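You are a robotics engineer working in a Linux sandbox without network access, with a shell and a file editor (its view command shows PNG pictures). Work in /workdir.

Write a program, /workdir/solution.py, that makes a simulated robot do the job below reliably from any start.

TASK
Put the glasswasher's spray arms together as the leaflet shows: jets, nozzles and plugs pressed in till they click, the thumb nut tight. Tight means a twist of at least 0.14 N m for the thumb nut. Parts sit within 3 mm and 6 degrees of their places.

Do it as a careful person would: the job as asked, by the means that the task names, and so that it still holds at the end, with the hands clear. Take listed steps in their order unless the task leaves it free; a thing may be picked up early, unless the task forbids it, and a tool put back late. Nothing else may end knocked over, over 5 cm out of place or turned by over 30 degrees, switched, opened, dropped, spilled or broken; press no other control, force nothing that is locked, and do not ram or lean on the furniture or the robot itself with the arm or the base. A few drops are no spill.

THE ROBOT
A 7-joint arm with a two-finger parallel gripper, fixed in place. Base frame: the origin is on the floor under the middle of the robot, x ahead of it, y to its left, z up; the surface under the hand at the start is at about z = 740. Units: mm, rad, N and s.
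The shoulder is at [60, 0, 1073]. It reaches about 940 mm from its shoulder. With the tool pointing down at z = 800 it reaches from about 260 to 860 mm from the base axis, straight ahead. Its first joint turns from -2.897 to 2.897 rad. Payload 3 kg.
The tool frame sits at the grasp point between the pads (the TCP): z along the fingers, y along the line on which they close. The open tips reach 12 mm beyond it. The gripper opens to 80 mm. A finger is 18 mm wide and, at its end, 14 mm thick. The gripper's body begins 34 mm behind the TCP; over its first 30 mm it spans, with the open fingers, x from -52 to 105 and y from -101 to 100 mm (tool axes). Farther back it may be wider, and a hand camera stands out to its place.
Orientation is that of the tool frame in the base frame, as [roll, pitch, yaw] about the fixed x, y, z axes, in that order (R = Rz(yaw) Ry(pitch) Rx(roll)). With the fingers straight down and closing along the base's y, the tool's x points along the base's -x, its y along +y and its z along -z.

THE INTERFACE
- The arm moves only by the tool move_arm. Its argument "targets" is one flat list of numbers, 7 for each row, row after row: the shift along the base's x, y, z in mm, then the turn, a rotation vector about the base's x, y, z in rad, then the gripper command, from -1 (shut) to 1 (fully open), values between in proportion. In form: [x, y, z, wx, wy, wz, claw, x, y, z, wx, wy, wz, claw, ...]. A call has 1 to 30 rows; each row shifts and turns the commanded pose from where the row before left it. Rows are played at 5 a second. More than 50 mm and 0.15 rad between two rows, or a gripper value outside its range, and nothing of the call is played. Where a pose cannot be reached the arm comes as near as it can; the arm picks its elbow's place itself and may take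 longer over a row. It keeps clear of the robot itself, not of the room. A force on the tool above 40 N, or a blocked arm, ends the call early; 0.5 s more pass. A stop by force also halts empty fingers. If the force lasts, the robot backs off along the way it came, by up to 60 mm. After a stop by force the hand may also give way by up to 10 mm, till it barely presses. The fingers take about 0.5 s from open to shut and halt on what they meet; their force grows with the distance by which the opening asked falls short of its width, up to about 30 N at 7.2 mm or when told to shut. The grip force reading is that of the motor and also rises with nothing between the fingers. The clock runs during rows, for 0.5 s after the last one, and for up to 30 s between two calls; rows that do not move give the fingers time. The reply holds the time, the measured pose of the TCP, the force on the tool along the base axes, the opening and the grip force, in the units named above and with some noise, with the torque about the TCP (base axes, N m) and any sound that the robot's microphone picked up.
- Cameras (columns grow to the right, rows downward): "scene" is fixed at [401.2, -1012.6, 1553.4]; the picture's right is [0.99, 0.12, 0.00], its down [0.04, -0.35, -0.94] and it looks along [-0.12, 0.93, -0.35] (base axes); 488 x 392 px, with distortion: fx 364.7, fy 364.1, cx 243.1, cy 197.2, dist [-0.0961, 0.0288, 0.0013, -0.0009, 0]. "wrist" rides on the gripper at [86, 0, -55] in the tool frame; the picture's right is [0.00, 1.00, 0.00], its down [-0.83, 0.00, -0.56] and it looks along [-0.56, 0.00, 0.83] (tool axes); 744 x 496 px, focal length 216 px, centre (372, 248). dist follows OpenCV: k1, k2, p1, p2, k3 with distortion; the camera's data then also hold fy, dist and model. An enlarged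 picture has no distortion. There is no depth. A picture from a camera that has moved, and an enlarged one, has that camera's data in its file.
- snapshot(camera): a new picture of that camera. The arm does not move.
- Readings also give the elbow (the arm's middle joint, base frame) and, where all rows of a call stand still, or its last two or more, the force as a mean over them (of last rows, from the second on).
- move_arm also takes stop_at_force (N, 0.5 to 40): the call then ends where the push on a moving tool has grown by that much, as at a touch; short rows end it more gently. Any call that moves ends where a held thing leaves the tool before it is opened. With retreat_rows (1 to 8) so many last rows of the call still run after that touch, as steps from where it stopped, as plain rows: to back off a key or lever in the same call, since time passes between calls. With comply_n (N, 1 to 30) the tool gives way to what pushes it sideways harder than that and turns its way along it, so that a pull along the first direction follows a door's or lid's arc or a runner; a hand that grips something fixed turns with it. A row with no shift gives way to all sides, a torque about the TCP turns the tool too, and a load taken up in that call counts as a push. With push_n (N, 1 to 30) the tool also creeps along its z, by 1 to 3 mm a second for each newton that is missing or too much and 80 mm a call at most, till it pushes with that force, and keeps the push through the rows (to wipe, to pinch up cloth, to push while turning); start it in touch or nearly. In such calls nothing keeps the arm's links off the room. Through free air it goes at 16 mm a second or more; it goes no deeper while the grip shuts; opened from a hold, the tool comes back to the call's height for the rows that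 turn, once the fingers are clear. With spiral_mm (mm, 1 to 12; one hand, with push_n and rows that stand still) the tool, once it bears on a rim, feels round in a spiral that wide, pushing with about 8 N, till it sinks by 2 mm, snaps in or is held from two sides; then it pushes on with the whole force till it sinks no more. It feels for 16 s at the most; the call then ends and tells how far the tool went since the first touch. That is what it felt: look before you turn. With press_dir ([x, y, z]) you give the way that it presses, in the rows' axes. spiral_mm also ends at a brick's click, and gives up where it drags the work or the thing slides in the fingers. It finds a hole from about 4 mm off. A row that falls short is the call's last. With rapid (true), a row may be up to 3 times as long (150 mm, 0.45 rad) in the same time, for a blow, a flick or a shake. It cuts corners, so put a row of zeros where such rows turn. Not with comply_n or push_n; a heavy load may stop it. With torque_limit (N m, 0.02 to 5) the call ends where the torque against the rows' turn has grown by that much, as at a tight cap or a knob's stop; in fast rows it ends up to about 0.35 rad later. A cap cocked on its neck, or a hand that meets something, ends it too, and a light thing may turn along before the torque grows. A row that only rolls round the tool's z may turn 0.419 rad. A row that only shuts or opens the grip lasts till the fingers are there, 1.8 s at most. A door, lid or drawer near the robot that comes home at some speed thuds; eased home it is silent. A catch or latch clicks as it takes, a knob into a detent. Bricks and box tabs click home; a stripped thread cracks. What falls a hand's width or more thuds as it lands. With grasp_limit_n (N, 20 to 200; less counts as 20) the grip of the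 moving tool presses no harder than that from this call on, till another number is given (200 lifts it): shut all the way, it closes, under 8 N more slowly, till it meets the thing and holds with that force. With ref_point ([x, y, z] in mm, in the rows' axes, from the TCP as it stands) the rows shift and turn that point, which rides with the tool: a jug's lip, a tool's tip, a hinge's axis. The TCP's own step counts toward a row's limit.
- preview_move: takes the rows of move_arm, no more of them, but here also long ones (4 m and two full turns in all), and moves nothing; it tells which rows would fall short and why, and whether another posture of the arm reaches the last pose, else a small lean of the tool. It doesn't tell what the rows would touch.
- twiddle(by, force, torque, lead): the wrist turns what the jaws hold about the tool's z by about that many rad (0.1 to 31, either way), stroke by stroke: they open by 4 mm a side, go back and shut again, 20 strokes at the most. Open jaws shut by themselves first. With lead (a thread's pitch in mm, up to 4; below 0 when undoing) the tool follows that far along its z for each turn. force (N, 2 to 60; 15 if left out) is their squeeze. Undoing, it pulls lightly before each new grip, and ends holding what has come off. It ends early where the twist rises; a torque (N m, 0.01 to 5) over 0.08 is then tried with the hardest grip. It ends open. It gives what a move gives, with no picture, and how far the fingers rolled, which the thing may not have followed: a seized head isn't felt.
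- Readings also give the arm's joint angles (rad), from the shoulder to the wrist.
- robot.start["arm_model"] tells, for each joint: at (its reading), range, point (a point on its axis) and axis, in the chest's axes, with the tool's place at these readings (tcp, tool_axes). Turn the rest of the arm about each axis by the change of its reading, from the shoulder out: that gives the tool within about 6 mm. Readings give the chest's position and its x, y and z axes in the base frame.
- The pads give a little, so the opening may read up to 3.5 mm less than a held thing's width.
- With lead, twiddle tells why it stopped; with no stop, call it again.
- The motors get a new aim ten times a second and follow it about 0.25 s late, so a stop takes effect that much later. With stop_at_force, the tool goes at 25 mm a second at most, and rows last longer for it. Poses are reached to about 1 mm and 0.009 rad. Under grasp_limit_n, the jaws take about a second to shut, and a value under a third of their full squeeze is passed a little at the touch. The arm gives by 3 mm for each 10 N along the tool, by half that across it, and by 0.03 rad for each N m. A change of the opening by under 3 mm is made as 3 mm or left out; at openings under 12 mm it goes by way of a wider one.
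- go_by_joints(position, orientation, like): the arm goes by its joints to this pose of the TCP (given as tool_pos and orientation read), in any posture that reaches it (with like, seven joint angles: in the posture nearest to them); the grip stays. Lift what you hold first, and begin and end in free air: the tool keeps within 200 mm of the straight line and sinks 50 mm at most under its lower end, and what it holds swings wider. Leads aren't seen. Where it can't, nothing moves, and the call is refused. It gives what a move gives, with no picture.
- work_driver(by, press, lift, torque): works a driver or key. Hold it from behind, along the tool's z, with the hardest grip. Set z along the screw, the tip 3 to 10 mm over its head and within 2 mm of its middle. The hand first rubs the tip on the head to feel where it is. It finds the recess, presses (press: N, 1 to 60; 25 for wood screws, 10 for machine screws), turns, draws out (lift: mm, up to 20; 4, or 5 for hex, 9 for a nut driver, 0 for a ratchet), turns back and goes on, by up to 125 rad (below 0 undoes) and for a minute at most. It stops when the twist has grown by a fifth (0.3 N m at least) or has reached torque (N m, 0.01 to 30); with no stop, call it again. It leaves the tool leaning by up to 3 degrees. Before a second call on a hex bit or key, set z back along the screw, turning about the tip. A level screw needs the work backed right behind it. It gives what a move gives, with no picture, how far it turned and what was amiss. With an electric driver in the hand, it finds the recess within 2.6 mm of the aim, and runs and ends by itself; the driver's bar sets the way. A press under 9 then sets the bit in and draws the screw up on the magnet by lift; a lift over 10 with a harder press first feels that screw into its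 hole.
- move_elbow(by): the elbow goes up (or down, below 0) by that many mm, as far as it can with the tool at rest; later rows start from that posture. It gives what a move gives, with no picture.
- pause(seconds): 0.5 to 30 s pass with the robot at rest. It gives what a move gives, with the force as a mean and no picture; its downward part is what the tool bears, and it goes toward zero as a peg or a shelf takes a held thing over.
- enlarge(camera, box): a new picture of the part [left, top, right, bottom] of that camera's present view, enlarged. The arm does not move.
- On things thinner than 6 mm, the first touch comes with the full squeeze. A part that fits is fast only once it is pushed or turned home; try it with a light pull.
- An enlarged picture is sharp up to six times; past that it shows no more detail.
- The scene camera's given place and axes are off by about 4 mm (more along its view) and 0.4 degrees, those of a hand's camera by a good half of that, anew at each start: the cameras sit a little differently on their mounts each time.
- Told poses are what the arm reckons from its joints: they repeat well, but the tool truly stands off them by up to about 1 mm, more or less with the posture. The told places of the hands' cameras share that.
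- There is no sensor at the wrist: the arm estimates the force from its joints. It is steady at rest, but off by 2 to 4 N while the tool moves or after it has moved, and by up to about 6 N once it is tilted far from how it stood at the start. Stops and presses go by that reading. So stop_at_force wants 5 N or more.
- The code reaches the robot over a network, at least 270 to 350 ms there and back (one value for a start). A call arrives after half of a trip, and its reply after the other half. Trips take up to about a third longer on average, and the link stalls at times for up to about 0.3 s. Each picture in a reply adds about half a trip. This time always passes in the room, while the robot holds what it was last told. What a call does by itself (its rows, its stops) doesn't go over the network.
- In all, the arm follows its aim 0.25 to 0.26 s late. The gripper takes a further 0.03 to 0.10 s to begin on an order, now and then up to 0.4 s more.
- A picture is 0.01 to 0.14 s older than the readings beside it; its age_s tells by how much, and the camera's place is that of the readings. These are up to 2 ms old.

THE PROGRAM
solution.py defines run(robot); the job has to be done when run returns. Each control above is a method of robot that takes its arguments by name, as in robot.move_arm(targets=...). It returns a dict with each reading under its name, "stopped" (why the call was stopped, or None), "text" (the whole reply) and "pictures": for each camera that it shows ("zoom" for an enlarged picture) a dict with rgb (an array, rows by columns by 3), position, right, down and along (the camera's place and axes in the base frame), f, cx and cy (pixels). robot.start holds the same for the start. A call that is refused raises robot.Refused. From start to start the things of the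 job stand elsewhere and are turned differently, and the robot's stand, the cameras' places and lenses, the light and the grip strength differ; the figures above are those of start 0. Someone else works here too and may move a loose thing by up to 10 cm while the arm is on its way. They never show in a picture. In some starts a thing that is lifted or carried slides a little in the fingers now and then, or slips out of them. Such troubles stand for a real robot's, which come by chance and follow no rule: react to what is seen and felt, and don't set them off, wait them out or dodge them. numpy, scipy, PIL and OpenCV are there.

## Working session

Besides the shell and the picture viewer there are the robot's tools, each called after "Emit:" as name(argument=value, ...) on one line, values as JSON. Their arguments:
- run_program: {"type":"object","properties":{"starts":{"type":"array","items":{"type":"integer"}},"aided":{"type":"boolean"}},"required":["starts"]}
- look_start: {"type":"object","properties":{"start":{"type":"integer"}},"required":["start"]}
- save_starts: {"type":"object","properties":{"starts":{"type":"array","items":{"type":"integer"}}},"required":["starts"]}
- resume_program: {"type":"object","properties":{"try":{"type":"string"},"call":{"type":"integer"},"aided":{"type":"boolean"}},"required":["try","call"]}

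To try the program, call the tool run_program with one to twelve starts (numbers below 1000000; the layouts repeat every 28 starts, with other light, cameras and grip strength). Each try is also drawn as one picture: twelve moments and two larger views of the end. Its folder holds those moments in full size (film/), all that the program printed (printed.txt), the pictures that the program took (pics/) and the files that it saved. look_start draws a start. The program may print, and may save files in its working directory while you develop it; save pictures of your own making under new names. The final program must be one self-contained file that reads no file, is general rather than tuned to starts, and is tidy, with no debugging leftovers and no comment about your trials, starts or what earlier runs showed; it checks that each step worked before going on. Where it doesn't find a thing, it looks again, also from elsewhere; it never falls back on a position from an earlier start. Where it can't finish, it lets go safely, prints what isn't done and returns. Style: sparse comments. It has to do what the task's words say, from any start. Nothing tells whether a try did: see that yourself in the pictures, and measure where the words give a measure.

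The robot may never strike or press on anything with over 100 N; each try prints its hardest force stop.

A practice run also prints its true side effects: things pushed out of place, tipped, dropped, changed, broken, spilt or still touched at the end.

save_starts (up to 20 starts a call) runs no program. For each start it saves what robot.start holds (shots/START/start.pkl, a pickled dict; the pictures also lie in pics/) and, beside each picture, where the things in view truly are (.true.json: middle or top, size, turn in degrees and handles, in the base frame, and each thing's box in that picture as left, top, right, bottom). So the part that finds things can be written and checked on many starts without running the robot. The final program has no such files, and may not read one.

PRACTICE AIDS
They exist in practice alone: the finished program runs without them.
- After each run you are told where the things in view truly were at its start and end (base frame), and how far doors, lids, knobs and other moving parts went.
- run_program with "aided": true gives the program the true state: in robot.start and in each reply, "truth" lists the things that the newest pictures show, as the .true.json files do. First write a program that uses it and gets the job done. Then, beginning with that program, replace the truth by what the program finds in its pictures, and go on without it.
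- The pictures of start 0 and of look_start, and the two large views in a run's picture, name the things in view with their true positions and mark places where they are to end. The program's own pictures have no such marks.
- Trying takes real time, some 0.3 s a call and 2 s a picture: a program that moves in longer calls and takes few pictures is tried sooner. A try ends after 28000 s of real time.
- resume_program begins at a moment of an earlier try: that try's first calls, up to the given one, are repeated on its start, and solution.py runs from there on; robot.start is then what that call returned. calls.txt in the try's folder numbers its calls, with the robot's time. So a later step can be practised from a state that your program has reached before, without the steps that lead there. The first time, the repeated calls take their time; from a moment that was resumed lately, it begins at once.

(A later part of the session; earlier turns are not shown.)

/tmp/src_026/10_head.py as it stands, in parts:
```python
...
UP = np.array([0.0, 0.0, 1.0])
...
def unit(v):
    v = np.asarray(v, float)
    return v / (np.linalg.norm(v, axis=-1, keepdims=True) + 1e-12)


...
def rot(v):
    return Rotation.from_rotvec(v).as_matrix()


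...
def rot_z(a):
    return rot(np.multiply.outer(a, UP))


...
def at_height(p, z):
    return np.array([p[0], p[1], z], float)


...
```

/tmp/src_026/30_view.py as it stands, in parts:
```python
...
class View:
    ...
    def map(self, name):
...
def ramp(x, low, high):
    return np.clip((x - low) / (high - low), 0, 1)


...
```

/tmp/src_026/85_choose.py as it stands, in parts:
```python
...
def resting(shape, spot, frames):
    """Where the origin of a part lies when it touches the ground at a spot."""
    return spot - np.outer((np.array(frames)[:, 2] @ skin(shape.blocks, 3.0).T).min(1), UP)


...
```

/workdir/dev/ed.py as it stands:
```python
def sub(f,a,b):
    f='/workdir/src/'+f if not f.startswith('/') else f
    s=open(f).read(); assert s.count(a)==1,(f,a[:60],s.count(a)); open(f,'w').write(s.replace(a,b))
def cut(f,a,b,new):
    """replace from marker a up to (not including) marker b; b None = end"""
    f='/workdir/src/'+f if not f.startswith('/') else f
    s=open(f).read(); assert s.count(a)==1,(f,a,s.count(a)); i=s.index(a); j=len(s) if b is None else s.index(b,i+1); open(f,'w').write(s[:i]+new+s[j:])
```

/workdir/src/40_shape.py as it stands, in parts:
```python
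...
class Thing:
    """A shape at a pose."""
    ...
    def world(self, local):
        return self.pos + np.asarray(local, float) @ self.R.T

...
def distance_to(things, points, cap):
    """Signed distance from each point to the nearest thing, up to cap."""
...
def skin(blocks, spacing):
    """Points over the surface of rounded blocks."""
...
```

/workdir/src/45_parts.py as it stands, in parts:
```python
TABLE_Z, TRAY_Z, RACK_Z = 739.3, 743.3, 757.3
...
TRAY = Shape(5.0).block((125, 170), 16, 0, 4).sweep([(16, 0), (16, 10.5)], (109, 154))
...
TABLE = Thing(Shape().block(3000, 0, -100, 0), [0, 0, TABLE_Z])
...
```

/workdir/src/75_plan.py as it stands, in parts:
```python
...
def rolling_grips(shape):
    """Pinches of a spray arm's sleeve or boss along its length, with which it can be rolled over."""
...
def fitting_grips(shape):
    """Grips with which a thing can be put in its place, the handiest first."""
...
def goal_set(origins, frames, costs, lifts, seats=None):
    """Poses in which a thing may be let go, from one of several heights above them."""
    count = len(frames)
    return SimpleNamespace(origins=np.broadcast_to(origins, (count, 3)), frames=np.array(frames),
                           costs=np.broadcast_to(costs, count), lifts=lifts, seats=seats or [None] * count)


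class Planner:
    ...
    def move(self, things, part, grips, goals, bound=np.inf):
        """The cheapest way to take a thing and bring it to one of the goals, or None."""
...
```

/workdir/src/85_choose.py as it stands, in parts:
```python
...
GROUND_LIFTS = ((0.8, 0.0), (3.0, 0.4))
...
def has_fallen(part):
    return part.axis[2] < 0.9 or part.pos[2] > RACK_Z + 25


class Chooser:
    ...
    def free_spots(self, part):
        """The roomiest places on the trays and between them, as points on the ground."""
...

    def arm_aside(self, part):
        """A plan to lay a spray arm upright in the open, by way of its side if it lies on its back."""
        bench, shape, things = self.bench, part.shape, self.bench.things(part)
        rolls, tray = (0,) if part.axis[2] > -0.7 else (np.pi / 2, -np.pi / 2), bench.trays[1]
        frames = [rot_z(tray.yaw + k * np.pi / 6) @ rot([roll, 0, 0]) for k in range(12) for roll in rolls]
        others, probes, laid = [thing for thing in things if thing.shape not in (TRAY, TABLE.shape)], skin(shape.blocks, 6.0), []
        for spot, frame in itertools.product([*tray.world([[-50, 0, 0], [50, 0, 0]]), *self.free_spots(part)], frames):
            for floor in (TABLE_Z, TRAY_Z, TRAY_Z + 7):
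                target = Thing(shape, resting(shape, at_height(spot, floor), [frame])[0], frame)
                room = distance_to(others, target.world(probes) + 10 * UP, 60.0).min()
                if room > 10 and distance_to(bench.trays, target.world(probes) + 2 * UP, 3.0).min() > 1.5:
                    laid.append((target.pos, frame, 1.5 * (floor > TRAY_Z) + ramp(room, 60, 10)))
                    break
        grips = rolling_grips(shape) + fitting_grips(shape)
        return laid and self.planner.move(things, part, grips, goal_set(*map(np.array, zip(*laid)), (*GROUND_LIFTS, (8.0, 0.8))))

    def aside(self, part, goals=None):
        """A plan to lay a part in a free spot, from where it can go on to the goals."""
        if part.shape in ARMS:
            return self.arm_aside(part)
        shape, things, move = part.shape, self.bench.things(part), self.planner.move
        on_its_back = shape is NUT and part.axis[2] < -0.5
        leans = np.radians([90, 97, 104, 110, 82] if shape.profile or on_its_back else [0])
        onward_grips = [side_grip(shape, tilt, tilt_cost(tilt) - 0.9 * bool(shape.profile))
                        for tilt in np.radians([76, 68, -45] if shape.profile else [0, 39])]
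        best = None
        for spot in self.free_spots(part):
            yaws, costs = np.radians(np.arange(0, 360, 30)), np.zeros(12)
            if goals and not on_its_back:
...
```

```bash
cd /workdir; cat src/60_hand.py src/80_bench.py; cat dev/show.py dev/lib.py
```

```text
class GiveUp(Exception):
    """A step that cannot be finished."""


class Retry(Exception):
    """An attempt that failed and may be made afresh."""


def slack(things, probes, p, R, cap):
    """Free room round points that ride with the tool, at each pose."""
    return distance_to(things, p[:, None] + probes @ R.transpose(0, 2, 1), cap).min(1)


def arm_slack(things, arm, q):
    p, R, joints, _ = arm.forward(q)
    wrist, elbow = joints[:, 5], joints[:, 3]
    balls = [p - depth * R[:, :, 2] for depth in (135, 180, 225)] + [wrist + k * (elbow - wrist) for k in (0, 0.25, 0.5)]
    return (distance_to(things, np.stack(balls, 1), 120.0) - [52, 54, 62, 75, 72, 72]).min(1)


class Hand:
    """The robot's moves and pictures, in poses of the base frame."""

    def __init__(self, robot):
        self.robot, self.arm, self.lens = robot, Kinematics(robot.start), Lens()
        self.claw, self.load, self.clicks, self.lost_at = 1.0, None, 0, None
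        self.read(robot.start)

    def read(self, reply):
        self.pos = np.array(reply["tool_pos"], float)
        self.R = Rotation.from_euler("xyz", reply["orientation"]).as_matrix()
        self.q, self.force = np.array(reply["joint angles"], float), np.array(reply["force"], float)
        if self.load and self.holds():
            self.lost_at = self.pos
        self.width, self.stopped, self.text = reply["width"], reply["stopped"], reply["text"]
        self.clicks += "heard:" in self.text and "snap" in self.text.split("heard:")[1]

    def play(self, shifts, turns=None, **options):
        turns = np.zeros((len(shifts), 3)) if turns is None else turns
        rows = np.column_stack([shifts, turns, np.full(len(shifts), self.claw)])
        self.read(self.robot.move_arm(targets=rows.ravel().tolist(), **options))

    def line(self, goal, R=None, step=45.0, **options):
        shift, turn = goal - self.pos, np.zeros(3) if R is None else rotvec(R @ self.R.T)
        count = int(np.clip(np.ceil(max(norm(shift) / step, norm(turn) / 0.14)), 1, 30))
        self.play(np.tile(shift / count, (count, 1)), np.tile(turn / count, (count, 1)), **options)

    def feel_to(self, goal, R=None, step=5.0, force=9.0, near=1.5, tries=2):
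        """A slow move that ends at a touch which is felt on every try; tells whether it got there."""
        for _ in range(tries):
            self.line(goal, R, step, stop_at_force=force)
            if norm(goal - self.pos) < near:
                return True
        return False

    def rise(self, height):
        self.line(self.pos + height * UP, step=20.0)

    def aim_claw(self, opening):
        self.claw = float(np.clip(opening / 40 - 1, -1, 1))

    def grip(self, opening):
        self.aim_claw(opening)
        self.play(np.zeros((1, 3)))

    def holds(self):
        return self.claw == -1 and self.width > 8

    def check_load(self):
        if not self.holds():
            raise Retry("the part slipped out")

    def carried(self):
        return self.load.moved(self.pos, self.R)

    def body(self):
        return Thing(fingers(self.width), self.pos, self.R)

    def room(self, things, q):
        """The least free room of arm, hand and load at each posture."""
        p, R = self.arm.forward(q)[:2]
        tips = skin(fingers(max(self.width, 40 * self.claw + 40)).blocks, 9.0)
        rooms = [slack(things, probes, p, R, 30.0) for probes in (tips, HAND_SKIN)]
        if self.load:
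            rooms.append(slack(things, self.load.world(skin(self.load.shape.blocks, 9.0)), p, R, 30.0))
        return np.min([*rooms, arm_slack(things, self.arm, q), self.arm.own_room(q) + 30], 0)

    def swing(self, q):
        """Goes by the joints to a posture, in legs short enough to keep near the straight line."""
        start = self.q
        for legs in range(1, 6):
            marks = np.linspace(start, q[0], 8 * legs + 1)
            path = self.arm.forward(marks)[0]
            chords = np.linspace(path[:-1:8], path[8::8], 8, endpoint=False, axis=1).reshape(-1, 3)
            floor = np.repeat(np.minimum(path[:-1:8, 2], path[8::8, 2]), 8)
            if norm(chords - path[:-1]).max() < 150 and (floor - path[:-1, 2]).max() < 35:
                break
        for mark in marks[8::8]:
            p, R = (x[0] for x in self.arm.forward(mark)[:2])
            try:
                self.read(self.robot.go_by_joints(position=p.tolist(), orientation=roll_pitch_yaw(R).tolist(),
                                                  like=mark.tolist()))
            except self.robot.Refused:
                self.trace(mark)
            if self.stopped or norm(p - self.pos) > 8:
                raise Retry("stopped on the way")

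    def trace(self, q):
        """Goes to a posture by rows that follow the path of the joints."""
        count = int(np.abs(q - self.q).max() / 0.025) + 2
        p, R = self.arm.forward(np.linspace(self.q, q, count + 1))[:2]
        shifts, turns = np.diff(p, axis=0), rotvec(R[1:] @ R[:-1].transpose(0, 2, 1))
        for first in range(0, count, 30):
            self.play(shifts[first:first + 30], turns[first:first + 30])
            if self.stopped:
                return

    def travel(self, things, p, R, like=None):
        """Goes to a pose in free air, over whatever lies between."""
        goal, reached = self.arm.postures(p[None], R[None]) if like is None else self.arm.solve(p[None], R[None], like)
        if not reached[0]:
            raise Retry("pose out of reach")
        ends, frames, seeds = np.array([self.pos, p]), np.array([self.R, R]), np.array([self.q, goal[0]])
        for height in (0, *np.arange(ends[:, 2].min() + 20, 1260, 25)):
            tops = np.column_stack([ends[:, :2], np.maximum(ends[:, 2], height)])
            q, reached = self.arm.solve(tops, frames, seeds, 10)
            marks = int(np.abs(q[1] - q[0]).max() / 0.06 + norm(p - self.pos) / 20) + 3
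            if reached.all() and self.room(things, np.linspace(*q, marks)).min() > 16:
                break
        else:
            raise Retry("no free way")
        if tops[0, 2] > self.pos[2]:
            self.rise(tops[0, 2] - self.pos[2])
        self.swing(q[1:])
        if tops[1, 2] > p[2] + 60:
            self.line(p + 50 * UP, R, 12.0)
        if tops[1, 2] > p[2] and not self.feel_to(p, R, force=12.0, near=5.0):
            raise Retry("stopped on the way down")

    def look(self, points=None, at_load=False):
        """A picture of the whole view, or enlarged round the points; what the hand hides is masked."""
        if points is None:
            picture = self.robot.snapshot(camera="wrist")["pictures"]["wrist"]
        else:
            local = ((points - self.pos) @ self.R - CAMERA_AT) @ CAMERA_AXES
            uv = np.clip([372, 248] + 216 * local[:, :2] / np.maximum(local[:, 2:], 10), 0, [744, 430])
            half = np.clip(np.max(np.ptp(uv, axis=0) / [3, 2]) + 3, 41.5, 248) * np.array([1.5, 1])
            middle = np.clip((uv.min(0) + uv.max(0)) / 2, half, [744, 496] - half)
            picture = self.robot.enlarge(camera="wrist", box=np.r_[middle - half, middle + half].tolist())["pictures"]["zoom"]
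        view = View(picture, self.lens)
        view.hide([self.body(), Thing(HAND_FRONT, self.pos, self.R)], 1.2)
        if self.load and not at_load:
            view.hide([self.carried()], 2.0)
        return view


def sight_pose(target, yaw, slant, distance):
    """The tool pose from which the camera sees the target, slant rad off the vertical toward yaw."""
    R = tool_frame(yaw, 0.3 - slant)
    return target - distance * (heading(yaw) * np.sin(slant) - UP * np.cos(slant)) - R @ CAMERA_AT, R


TOUR = ((0.0, 0.5, 430), (-1.4, 0.5, 420), (-1.4, -0.4, 200), (1.6, -0.4, 200), (1.6, 0.5, 420), (3.0, 0.3, 430))
SCAN = ((0.0, 0.65), (-1.4, 0.6), (1.5, 0.6), (0.1, -0.35), (2.9, 0.45), (-0.7, 0.75), (0.7, 0.75), (0.0, 0.95))


def box(middle, half, yaw=0.0, height=40.0):
    return Thing(Shape().block(half, 0, 0, height), at_height(middle, TABLE_Z), rot_z(yaw))


class Bench:
    """What is known about the things on the table, and the looking that keeps it up to date."""

    def __init__(self, hand):
        self.hand, self.foot = hand, at_height(hand.arm.shoulder, 0)
        self.fixtures, self.trays, self.rack = [TABLE], [], None
        self.loose, self.wanted, self.missed_at = [], dict(KIT), None
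        self.stand, self.mounted = None, []

    def placed(self, part):
        return part.moved(self.stand.pos, self.stand.R)

    def things(self, *but):
        every = self.fixtures + self.loose + [self.placed(part) for part in self.mounted]
        return [thing for thing in every if thing not in but]

    def add_mounted(self, part):
        self.mounted.append(part)
        # The two arms have play between them, so only the upper one is followed.
        below = (WASH_ARM, JET, PLUG) if any(part.shape is RINSE_ARM for part in self.mounted) else ()
        self.stand.shape = merged([part for part in self.mounted if part.shape not in below])

    def all_of(self, shape):
        return [thing for thing in self.loose if thing.shape is shape]

    def missing(self, shape):
        return self.wanted[shape] - len(self.all_of(shape))

    def go_to_any(self, poses, obstacles=()):
        for pose in poses:
            try:
                self.hand.travel([*self.things(), *obstacles], *pose)
                return True
            except Retry:
                continue
        return False

    def go_to_see(self, middle, yaw, slant, distance, obstacles=()):
        """Takes the camera to about that viewpoint, or to one near it that the arm can reach."""
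        return self.go_to_any([sight_pose(middle, bearing(middle - self.foot) + yaw, slant + lean, distance * scale)
                               for lean, scale in ((0, 1), (0, 0.88), (-0.15, 1), (-0.15, 0.8), (0.15, 0.85))], obstacles)

    def find_both_trays(self):
        """Wide pictures from high up till two trays are seen side by side."""
        hand, trays, views = self.hand, [], []
        first = bearing(hand.pos - self.foot)
        ways = [way for way in first + 0.55 * np.arange(-6, 7) if abs(way) < 2.8]
        while ways:
            lead = bearing(trays[0].pos - self.foot) if trays else first
            way = ways.pop(int(np.argmin(np.abs(np.array(ways) - lead - 0.1))))
            if not self.go_to_any([(self.foot + radius * heading(way - lag) + height * UP, tool_frame(way, 0.05))
                                   for radius, height, lag in ((420, 1240, 0), (480, 1210, 0.15), (500, 1200, 0.45))]):
                continue
            views.append(hand.look())
            balance(views[-1], views[-1].raw[465:])
            trays = sorted(trays + find_trays(views[-1], self.foot), key=lambda tray: -tray.support)
            for one, other in itertools.combinations(trays, 2):
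                if 300 < norm(one.pos - other.pos) < 800 and abs(wrap(one.yaw - other.yaw)) < 0.5:
                    return views[-1], sorted([one, other], key=lambda tray: wrap(bearing(tray.pos - self.foot) - way))
        raise GiveUp("the two trays were not found")

    def survey(self):
        hand = self.hand
        wide, (parts_tray, arms_tray) = self.find_both_trays()
        between, yaw, back = (parts_tray.pos + arms_tray.pos) / 2, parts_tray.yaw, parts_tray.R[:, 1]
        wides, centres, hub, leaflet = [wide], [], None, None
        for middle, turn in (((between + arms_tray.pos) / 2, 0.0), (between, -0.7), (between, 0.7)):
            if not (hub and leaflet) and self.go_to_see(middle, turn, 0.3, 540):
                wides.append(hand.look())
                centres.append(hand.look(box(between + 110 * back, 260, yaw).corners()))
                hub = find_level(HUB, centres + wides, Grid(between, 300, 2.5, yaw), [TABLE_Z])
                leaflet = find_leaflet(centres + wides, between + 220 * back + 100 * parts_tray.R[:, 0], yaw)
        if not hub:
            raise GiveUp("the hub was not found")
        arm_views = [hand.look(box(arms_tray.pos, (150, 190), arms_tray.yaw).corners()), *wides]
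        self.stand = hub
        self.add_mounted(Thing(HUB, np.zeros(3)))
        self.fixtures += [leaflet] * bool(leaflet) + find_heaps(wides, Grid(between + 200 * back, (700, 450), 6, yaw))
        rack = find_level(RACK, wides, Grid(parts_tray.pos, (170, 220), 3, yaw), [RACK_Z], yaw + np.radians(range(-10, 11, 2)))
        far, near, holes = [], [], rack.pos if rack else parts_tray.world(RACK_IN_TRAY)
        for turn, slant, distance in TOUR:
            if distance > 300 and self.go_to_see(parts_tray.pos, turn, slant, distance):
                far.append(hand.look(box(parts_tray.pos, (205, 250), yaw).corners()))
            elif distance < 300 and self.go_to_see(holes, turn, slant, distance):
                near.append(hand.look(box(holes, (130, 100), yaw).corners()))
        yaws = yaw + np.radians(np.r_[-10:11:2, 170:191:2])
        racks = (find_level(RACK, [view], Grid(parts_tray.pos, (170, 220), 2, yaw), [RACK_Z], yaws) for view in far)
        self.rack = next(filter(None, racks), None)
        if not self.rack:
            raise GiveUp("the rack was not found")
        calibrate(hand.lens, far + near, self.rack)
        for view in centres + arm_views:
            view.mount(hand.lens.error)
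        square = rot_z(yaw + wrap(self.rack.yaw - yaw, np.pi))
        self.trays = [fit(Thing(TRAY, self.rack.pos - square @ RACK_IN_TRAY, square), far + near, (3, 2, 1), level(1, spin=0.01)),
                      fit(arms_tray, arm_views, (12, 8, 5, 3, 2), level(15, spin=0.1))]
        self.fixtures += [self.rack, *self.trays]
        self.stand = find_level(self.stand.shape, centres, Grid(hub.pos, 110, 2), [TABLE_Z]) or hub
        self.gather(arm_views, box(arms_tray.pos, (200, 240), arms_tray.yaw), ARMS)
        self.gather(far + near, box(parts_tray.pos, (290, 320), yaw), [shape for shape in KIT if shape not in ARMS])
        for shape in KIT:
            self.search(shape)

    def gather(self, views, area, shapes, top=44.0):
        """Finds afresh the loose things of these shapes in an area."""
        half = area.shape.blocks[0, 3:5]
        self.loose = [thing for thing in self.loose
                      if thing.shape not in shapes or (np.abs(area.local(thing.pos)[:2]) > half - 15).any()]
        for shape in shapes:
            if self.missing(shape) <= 0 or not views:
                continue
            others = self.things()
            if shape.profile:
                found = find_push_fits(shape, views, Grid(area.pos, half, 2, area.yaw), others, self.missing(shape), top)
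            elif shape in ARMS:
                found = [find_level(shape, views, Grid(area.pos, half + 120, 2.5, area.yaw), [TRAY_Z - 2],
                                    np.radians(np.arange(0, 180, 1.5)), others)]
            else:
                found = [find_level(shape, views, Grid(area.pos, half + 25, 1.5, area.yaw), [TABLE_Z, TRAY_Z, RACK_Z],
                                    others=others, count=5)]
            self.loose += [thing for thing in found if thing and thing.support > (0.5 if shape in ARMS else 0.55)]

    def scan(self, middle, half, shapes=None):
        """Looks at an area from several sides and finds afresh what lies in it."""
        area, views = box(middle, half), []
        for turn, slant in SCAN:
            if len(views) < 4 and self.go_to_see(area.pos + 12 * UP, turn, slant, 120 + 1.15 * half):
                views.append(self.hand.look(area.corners()))
        if len(views) > 1:
            self.follow_rack(views, area.pos, half + 30)
            top = 125.0 if shapes or middle[2] > RACK_Z + 25 else 44.0
            self.gather(views, area, shapes or [shape for shape in KIT if shape not in ARMS], top)

    def rescan(self, thing, half):
        self.scan(thing.pos, *((180, [thing.shape]) if thing.shape in ARMS else (half,)))

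    def search(self, shape):
        """Looks over the table till no thing of this shape is missing."""
        places = [(self.missed_at, 170)] * (self.missed_at is not None)
        places += [(tray.pos + along * tray.R[:, 1], 200) for tray in self.trays[::-1 if shape in ARMS else 1] for along in (-90, 90)]
        places.insert(-2, (self.stand.pos, 230))
        around = places[0][0] + 270 * heading(np.arange(6) * np.pi / 3)
        places += [(middle, 190) for middle in around if 300 < norm((middle - self.foot)[:2]) < 950]
        for middle, half in places:
            if self.missing(shape) > 0:
                known, self.loose = self.loose, self.loose[:]
                self.scan(middle, half, [shape])
                self.loose += [thing for thing in known if thing not in self.loose and self.missing(shape) > 0
                               and all(norm(thing.pos - other.pos) > 15 for other in self.loose)]

    def follow_rack(self, views, point, reach):
        if self.rack.distance(point) < reach:
            others = [thing for thing in self.loose if self.rack.distance(thing.pos) < 60]
            trial = fit(self.rack.copy(), views, (4, 2.5, 1.5, 1), level(3, spin=0.02), others)
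            if trial.support > 0.55:
                tray = self.trays[0]
                tray.pos, tray.R = trial.world(self.rack.local(tray.pos)), trial.R @ self.rack.R.T @ tray.R
                self.rack.pos, self.rack.R = trial.pos, trial.R

    def follow_loose(self, part, views):
        """Brings a loose thing's pose up to date from close pictures; False where it isn't as believed."""
        shape, others = part.shape, nearby(self.things(part), part.pos, 170 if part.shape in ARMS else 60)
        lean = 1e-5 if abs(part.axis[2]) > 0.99999 else 0.06
        if shape.profile:
            trial = Window(shape, head_middle(part), views, others, 0.7).fit(part.copy(), 6, level(2, 0.4, lean, lean))
            good = trial.support > 0.75
        else:
            trial = fit(part.copy(), views, (5, 3, 2, 1.5, 1, 1), level(5, 0.7, 0.04 if shape in ARMS else lean, lean), others)
            good = trial.support > 0.5
        if good:
            part.pos, part.R, part.support = trial.pos, trial.R, trial.support
        return good

    def follow_stand(self, views, others=()):
        """Brings the pose of the hub, and of what is on it, up to date from close pictures."""
        turning = any(part.shape is WASH_ARM for part in self.mounted)
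        stand, best = self.stand, None
        for turn in (0, 0.07, -0.07, 0.15, -0.15) if turning else (0,):
            trial = Thing(stand.shape, stand.pos, rot_z(stand.yaw + turn))
            fit(trial, views, (5, 3, 2, 1.5, 1, 0.8), level(4, 1.0, 0.1 if turning else 1e-5, 0.003), others)
            best = trial if best is None or trial.support > best.support else best
            if best.support > 0.6:
                break
        if best.support > 0.42:
            self.stand = best
        return best.support > 0.42

    def find_stand(self):
        """Finds the hub afresh after it has been moved or turned."""
        turning = any(part.shape is WASH_ARM for part in self.mounted)
        yaws = self.stand.yaw + (np.radians(np.arange(-90, 90, 2)) if turning else np.zeros(1))
        views, area = [], box(self.stand.pos, 210, height=130)
        for turn in (0.0, -1.3, 1.3):
            aside = 140 * heading(bearing(area.pos - self.foot) + turn + np.pi / 2) * bool(self.hand.load)
            if self.go_to_see(area.pos + aside + 70 * UP, turn, 0.4, 380):
                views.append(self.hand.look(area.corners()))
                found = find_level(self.stand.shape, views, Grid(area.pos, 290, 2.5), [TABLE_Z], yaws, count=5)
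                if found and found.support > 0.45:
                    self.stand = found
                    return
        raise Retry("the hub was not found")


exec(open('/workdir/dev/lib.py').read())
def tl(R): return round(np.degrees(np.arctan2(R[2, 0], -R[2, 2])))
def show(p): return p and f'cost {p.cost:.2f} w{p.grip.width:.0f} true {p.grip.true} tilts {tl(p.part.R @ p.take_turn)}/{tl(p.target.R @ p.held.R.T)} held {p.held.pos.round(0)} lift {p.lift} seat {p.seat and p.seat.pos} at {p.target.pos.round(0)} ax {p.target.axis}'
if __name__=='__main__':
  J,v=moment('026_start63',640); B=J.bench; C=J.chooser
  for p in B.all_of(NOZZLE):
    t0=time.time(); s=C.slide(p); print(B.rack.local(p.pos),s and (B.rack.R.T@s[1],s[2][0],tl(s[2][1])),time.time()-t0)
  p=B.all_of(NOZZLE)[0]; p.pos=p.pos+C.slide(p)[1]
  for p in B.all_of(NOZZLE):
    t0=time.time(); print(show(C.aside(p)),time.time()-t0)
  J,v=moment('026_start55',370); B=J.bench; C=J.chooser
  for roll in (90,-90,180):
    T=Thing(RINSE_ARM,[0,0,0],rot_z(0.36)@rot([np.radians(roll),0,0])); T.pos=resting(RINSE_ARM,np.array([200,640,TRAY_Z+(7 if roll==180 else 0)]),[T.R])[0]
    B.loose=[t for t in B.loose if t.shape is not RINSE_ARM]+[T]
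    t0=time.time(); print(roll,show(C.choose(RINSE_ARM,seats(RINSE_ARM))),time.time()-t0)
  J,v=moment('026_start55',shots('026_start55',40,60)[0]); B=J.bench; C=J.chooser
  for roll in (90,-90):
    T=Thing(WASH_ARM,[0,0,0],B.all_of(WASH_ARM)[0].R@rot([np.radians(roll),0,0])); T.pos=resting(WASH_ARM,at_height(B.all_of(WASH_ARM)[0].pos,TRAY_Z),[T.R])[0]
    keep=B.loose; B.loose=[t for t in B.loose if t.shape is not WASH_ARM]+[T]
    t0=time.time(); print(roll,show(C.choose(WASH_ARM,seats(WASH_ARM))),time.time()-t0); B.loose=keep
import glob,json,pickle,time,os,sys
exec(''.join(open(f).read() for f in sorted(glob.glob('/workdir/src/*.py'))))
np.set_printoptions(precision=2,suppress=True,linewidth=200)
def load(f):
    c=json.load(open(f[:-4]+'.json')); c['rgb']=cv2.imread(f)[...,::-1].copy(); return c
def save(f,im):
    im=np.asarray(im)
    if im.dtype!=np.uint8: im=np.clip(im*140,0,255).astype(np.uint8)
    cv2.imwrite(f,im[...,::-1] if im.ndim==3 else im)
def truth(s):
    seen={}
    for c in('scene','wrist'):
        for t in json.load(open(f'/workdir/shots/{s%28}/pics/000_{c}.true.json'))['things']: seen[(t['name'],tuple(t['centre']))]=t
    return list(seen.values())
def tile(ims,cols):
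    h=max(i.shape[0] for i in ims); w=max(i.shape[1] for i in ims); out=np.zeros((h*-(-len(ims)//cols),w*cols,3),ims[0].dtype)
    for k,i in enumerate(ims): out[k//cols*h:k//cols*h+i.shape[0],k%cols*w:k%cols*w+i.shape[1]]=i if i.ndim==3 else i[...,None]
    return out
def draw(v,things,others=(),im=None,col=(255,0,255)):
    im=v.raw.copy() if im is None else im
    for t in things:
        for u in v.project(visible_edges(t,v,others)[0]): cv2.circle(im,tuple(np.round(u*8).astype(int)),6,col,-1,cv2.LINE_AA,3)
    return im
def dims(make,x,sets,reaches=(3,2,1.5,1,1,.7,.7,.5),lens=None,slack=level(20,1,.1,.003)):
    """sets: list of (thing, views)"""
    from scipy.spatial import cKDTree
    x=np.array(x,float); x0=x.copy(); n=len(x); z0=[t.pos.copy() for t,_ in sets]
    for reach in reaches:
        S=make(*x); P=[make(*(x+.004*np.eye(n)[i])) for i in range(n)]; T=cKDTree(S.edges[:,0]); J=[];O=[];W=[]
        N=n+6*len(sets)+6
        for k,(t,vs) in enumerate(sets):
            t.shape=S
            for v in vs:
                p,m,o,w,px=match_edges(t,v,reach)
                if not len(p): continue
                i=T.query(t.local(p))[1]; j=np.zeros((len(p),N))
                for c,q in enumerate(P):
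                    if len(q.edges)==len(S.edges): j[:,c]=(((q.edges[i,0]-S.edges[i,0])@t.R.T)*m).sum(1)/.004
                j[:,n+6*k:n+6*k+6]=np.c_[m,np.cross(p-t.pos,m)]
                if lens: j[:,-6:]=-np.c_[np.cross(p-v.eye,m)@v.axes/200,m@v.axes]
                J.append(j);O.append(o);W.append(w/np.hypot(.1,.3*px)**2/9)
        J,O,W=map(np.concatenate,(J,O,W)); s=np.zeros(N); pr=np.diag(1/np.r_[np.ones(n)*2,np.tile(slack,len(sets)),np.ones(6)]**2)
        d=np.r_[x-x0,np.concatenate([np.r_[t.pos-z,rotvec(t.R@rot_z(t.yaw).T)] for (t,_),z in zip(sets,z0)]),np.zeros(6)]
        for wd in(2,3,4):
            w=W/(1+((O-J@s)/(reach/wd))**2)**2; H=J.T*w@J+pr; s=np.linalg.solve(H,J.T@(w*O)-pr@d)
        x+=s[:n]
        for k,(t,vs) in enumerate(sets):
            t.pos=t.pos+s[n+6*k:n+6*k+3]; t.R=rot(s[n+6*k+3:n+6*k+6])@t.R
        if lens:
            lens.error=lens.error+s[-6:]
            for t,vs in sets:
                for v in vs: v.mount(lens.error)
    print(make.__name__,dict(zip(make.__code__.co_varnames,np.round(x,2).tolist())),'sd',np.sqrt(np.diag(np.linalg.inv(H)))[:n],'med',np.median(abs(O)).round(3),[t.pos for t,_ in sets][:3],lens.error if lens else '')
    return x
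def views(d,lens=None):
    L=lens or Lens(); out=[]
    for tag,pos,R,w,told,f,c,png in pickle.load(open(d+'/views.pkl','rb')):
        v=View(dict(rgb=cv2.imdecode(png,1),position=told[0],right=told[1][:,0],down=told[1][:,1],along=told[1][:,2],f=f,cx=c[0]+.5,cy=c[1]+.5),L)
        v.hide([Thing(fingers(w),pos,R),Thing(HAND_FRONT,pos,R)],2.5); v.tag=tag; v.hand=(pos,R,w); out.append(v)
    if lens is None: balance(out[0],out[0].raw[465:])
    return out
SH={s.name:s for s in(JET,PLUG,NOZZLE,BUSH,SPACER,WASHER,NUT,HUB,WASH_ARM,RINSE_ARM)}; SH.update(tray=TRAY,rack=RACK,leaflet=LEAFLET)
def crop(v,t,size=110,half=22,name=None,others=(),dots=True):
    c=head_middle(t) if hasattr(t.shape,'band') else t.pos; u=v.project(c); k=size/2/(half*v.f/max(v.depth(c),1))
    im=np.clip(v.raw*v.lens.gain*150,0,255).astype(np.uint8) if name is None else np.repeat(np.clip(v.map(name)*170,0,255).astype(np.uint8)[...,None],3,2)
    M=np.array([[k,0,size/2-k*u[0]],[0,k,size/2-k*u[1]]]); im=cv2.warpAffine(im,M,(size,size),flags=cv2.INTER_CUBIC)
    if dots:
      for p in v.project(visible_edges(t,v,others)[0]):
        p=np.round(M@np.r_[p,1]).astype(int)
        if 0<=p.min() and p.max()<size: im[p[1],p[0]]=(255,0,255) if t.shape.colour!='red' else (0,255,0)
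    return im
SH.update(table=TABLE.shape)
def unpk(t):
    if t is None: return None
    if isinstance(t[0],str): return TABLE if t[0]=='table' else Thing(SH[t[0]],t[1],t[2])
    s=Shape(); s.blocks=t[0]; return Thing(s,t[1],t[2])
class Fake:
    class Refused(Exception): pass
    def __init__(s,n): s.start=pickle.load(open(f'/workdir/shots/{n%28}/start.pkl','rb'))
def job_from(W,n=0):
    J=Job(Fake(n)); B=J.bench; B.fixtures=[unpk(t) for t in W['fixtures']]; B.loose=[unpk(t) for t in W['loose']]
    B.trays=[t for t in B.fixtures if t.shape is TRAY]; B.rack=([t for t in B.fixtures if t.shape is RACK]+[None])[0]; B.stand=unpk(W['stand'])
    for t in W['mounted']: B.add_mounted(unpk(t))
    B.wanted={SH[k]:v for k,v in W['wanted'].items()}; J.hand.q=W['q']; J.hand.load=unpk(W['load']); J.hand.lens.error=W['err']; J.hand.lens.gain=W['gain']
    return J
def moment(d,n):
    pos,R,w,told,f,c,err,gain,jpg,W=pickle.load(open(f'/workdir/runs/{d}/v{n:04d}.pkl','rb'))
    J=job_from(W,int(d.split('start')[1].split('_')[0])); H=J.hand; H.pos,H.R,H.width=pos,R,w
    v=View(dict(rgb=cv2.imdecode(jpg,1)[...,::-1].copy(),position=told[0],right=told[1][:,0],down=told[1][:,1],along=told[1][:,2],f=f,cx=c[0]+.5,cy=c[1]+.5),H.lens)
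    v.hide([H.body(),Thing(HAND_FRONT,pos,R)],1.2); return J,v
def shots(d,a=0,b=9999): return [n for n in sorted(int(f[-8:-4]) for f in glob.glob(f'/workdir/runs/{d}/v*.pkl')) if a<=n<=b]
def overlay(d,n,dots=True):
    J,v=moment(d,n); B=J.bench; im=v.raw.copy()
    if dots:
        ld=[J.hand.carried()] if J.hand.load else []
        im=draw(v,[B.stand,*[t for t in B.loose+B.fixtures if len(t.shape.edges)]],ld,im); im=draw(v,ld,(),im,(0,255,255))
    cv2.putText(im,str(n),(5,25),0,.9,(255,0,0),2); return im
def sheet(d,ns,cols=3,k=.6,dots=True): save('/workdir/pics/m.png',cv2.resize(tile([overlay(d,n,dots) for n in ns],cols),None,fx=k,fy=k,interpolation=cv2.INTER_AREA))
```

```bash
cd /workdir; cat dev/ed.py; python3 - <<'E'
import sys; sys.path.insert(0,'dev')
from ed import *
cut('85_choose.py','    def arm_aside(self, part):','    def aside(self, part, goals=None):','''    def lay_arm(self, part, rolls):
        """A plan to lay a spray arm in the open, upright or on a side; its top should then face the robot."""
        bench, shape, things, tray = self.bench, part.shape, self.bench.things(part), self.bench.trays[1]
        frames = [rot_z(tray.yaw + k * np.pi / 6) @ rot([roll, 0, 0]) for k in range(12) for roll in rolls]
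        others, probes = [thing for thing in things if thing.shape not in (TRAY, TABLE.shape)], skin(shape.blocks, 6.0)
        laid = []
        for spot, frame in itertools.product([*tray.world([[-50, 0, 0], [50, 0, 0]]), *self.free_spots(part)], frames):
            for floor in (TABLE_Z, TRAY_Z, TRAY_Z + 7):
                target = Thing(shape, resting(shape, at_height(spot, floor), [frame])[0], frame)
                room = distance_to(others, target.world(probes) + 10 * UP, 60.0).min()
                if room > 10 and distance_to(bench.trays, target.world(probes) + 2 * UP, 3.0).min() > 1.5:
                    averted = 1 + target.axis @ unit(at_height(spot - bench.foot, 0))
                    laid.append((target.pos, frame, 1.5 * (floor > TRAY_Z) + ramp(room, 60, 10) + averted))
                    break
        goals = laid and goal_set(*map(np.array, zip(*laid)), (*GROUND_LIFTS, (8.0, 0.8)))
        return goals and self.planner.move(things, part, rolling_grips(shape) + fitting_grips(shape), goals)

''')
sub('85_choose.py','''            return self.arm_aside(part)
''','''            return self.lay_arm(part, (0,)) or has_fallen(part) and self.lay_arm(part, (np.pi / 2, -np.pi / 2))
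''')
E
OMP_NUM_THREADS=1 python3 dev/show.py
```

```text
def sub(f,a,b):
    f='/workdir/src/'+f if not f.startswith('/') else f
    s=open(f).read(); assert s.count(a)==1,(f,a[:60],s.count(a)); open(f,'w').write(s.replace(a,b))
def cut(f,a,b,new):
    """replace from marker a up to (not including) marker b; b None = end"""
    f='/workdir/src/'+f if not f.startswith('/') else f
    s=open(f).read(); assert s.count(a)==1,(f,a,s.count(a)); i=s.index(a); j=len(s) if b is None else s.index(b,i+1); open(f,'w').write(s[:i]+new+s[j:])
[ 48.75 -73.15  -5.14] (array([40.  , -0.  ,  0.01]), array([ 0.,  0., 12.]), 0) 0.9860365390777588
[  7.84 -72.11  -5.19] (array([-45.  ,   0.  ,  -0.02]), array([ 0.,  0., 12.]), 0) 0.940352201461792
cost 1.89 w27 true False tilts 0/0 held [-4.  5. 12.] lift 0.8 seat None at [-128.  525.  752.] ax [ 0.87  0.5  -0.  ] 3.445382595062256
cost 1.29 w28 true False tilts 0/0 held [-3.  5.  7.] lift 0.8 seat None at [-128.  525.  752.] ax [ 1.   -0.   -0.02] 0.8239343166351318
90 cost 3.41 w40 true True tilts -45/45 held [12. -0. 26.] lift 0.8 seat None at [ 86. 556. 750.] ax [0. 0. 1.] 1.5516695976257324
-90 cost 1.01 w40 true True tilts 0/0 held [-9. -0. 25.] lift 0.8 seat None at [ 26. 636. 763.] ax [ 0.13 -0.99  0.  ] 3.433312177658081
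180 cost 0.88 w40 true True tilts -30/60 held [-25.  -0.   8.] lift 0.8 seat None at [ 86. 556. 763.] ax [ 0.13 -0.99  0.  ] 2.5440351963043213
90 cost 2.89 w22 true True tilts -15/75 held [-45.   0.  15.] lift 0.8 seat None at [167. 436. 750.] ax [0. 0. 1.] 2.1991827487945557
-90 cost 3.48 w22 true True tilts 45/-45 held [26.  0. 43.] lift 0.8 seat None at [160. 614. 743.] ax [0. 0. 1.] 1.9369227886199951
```

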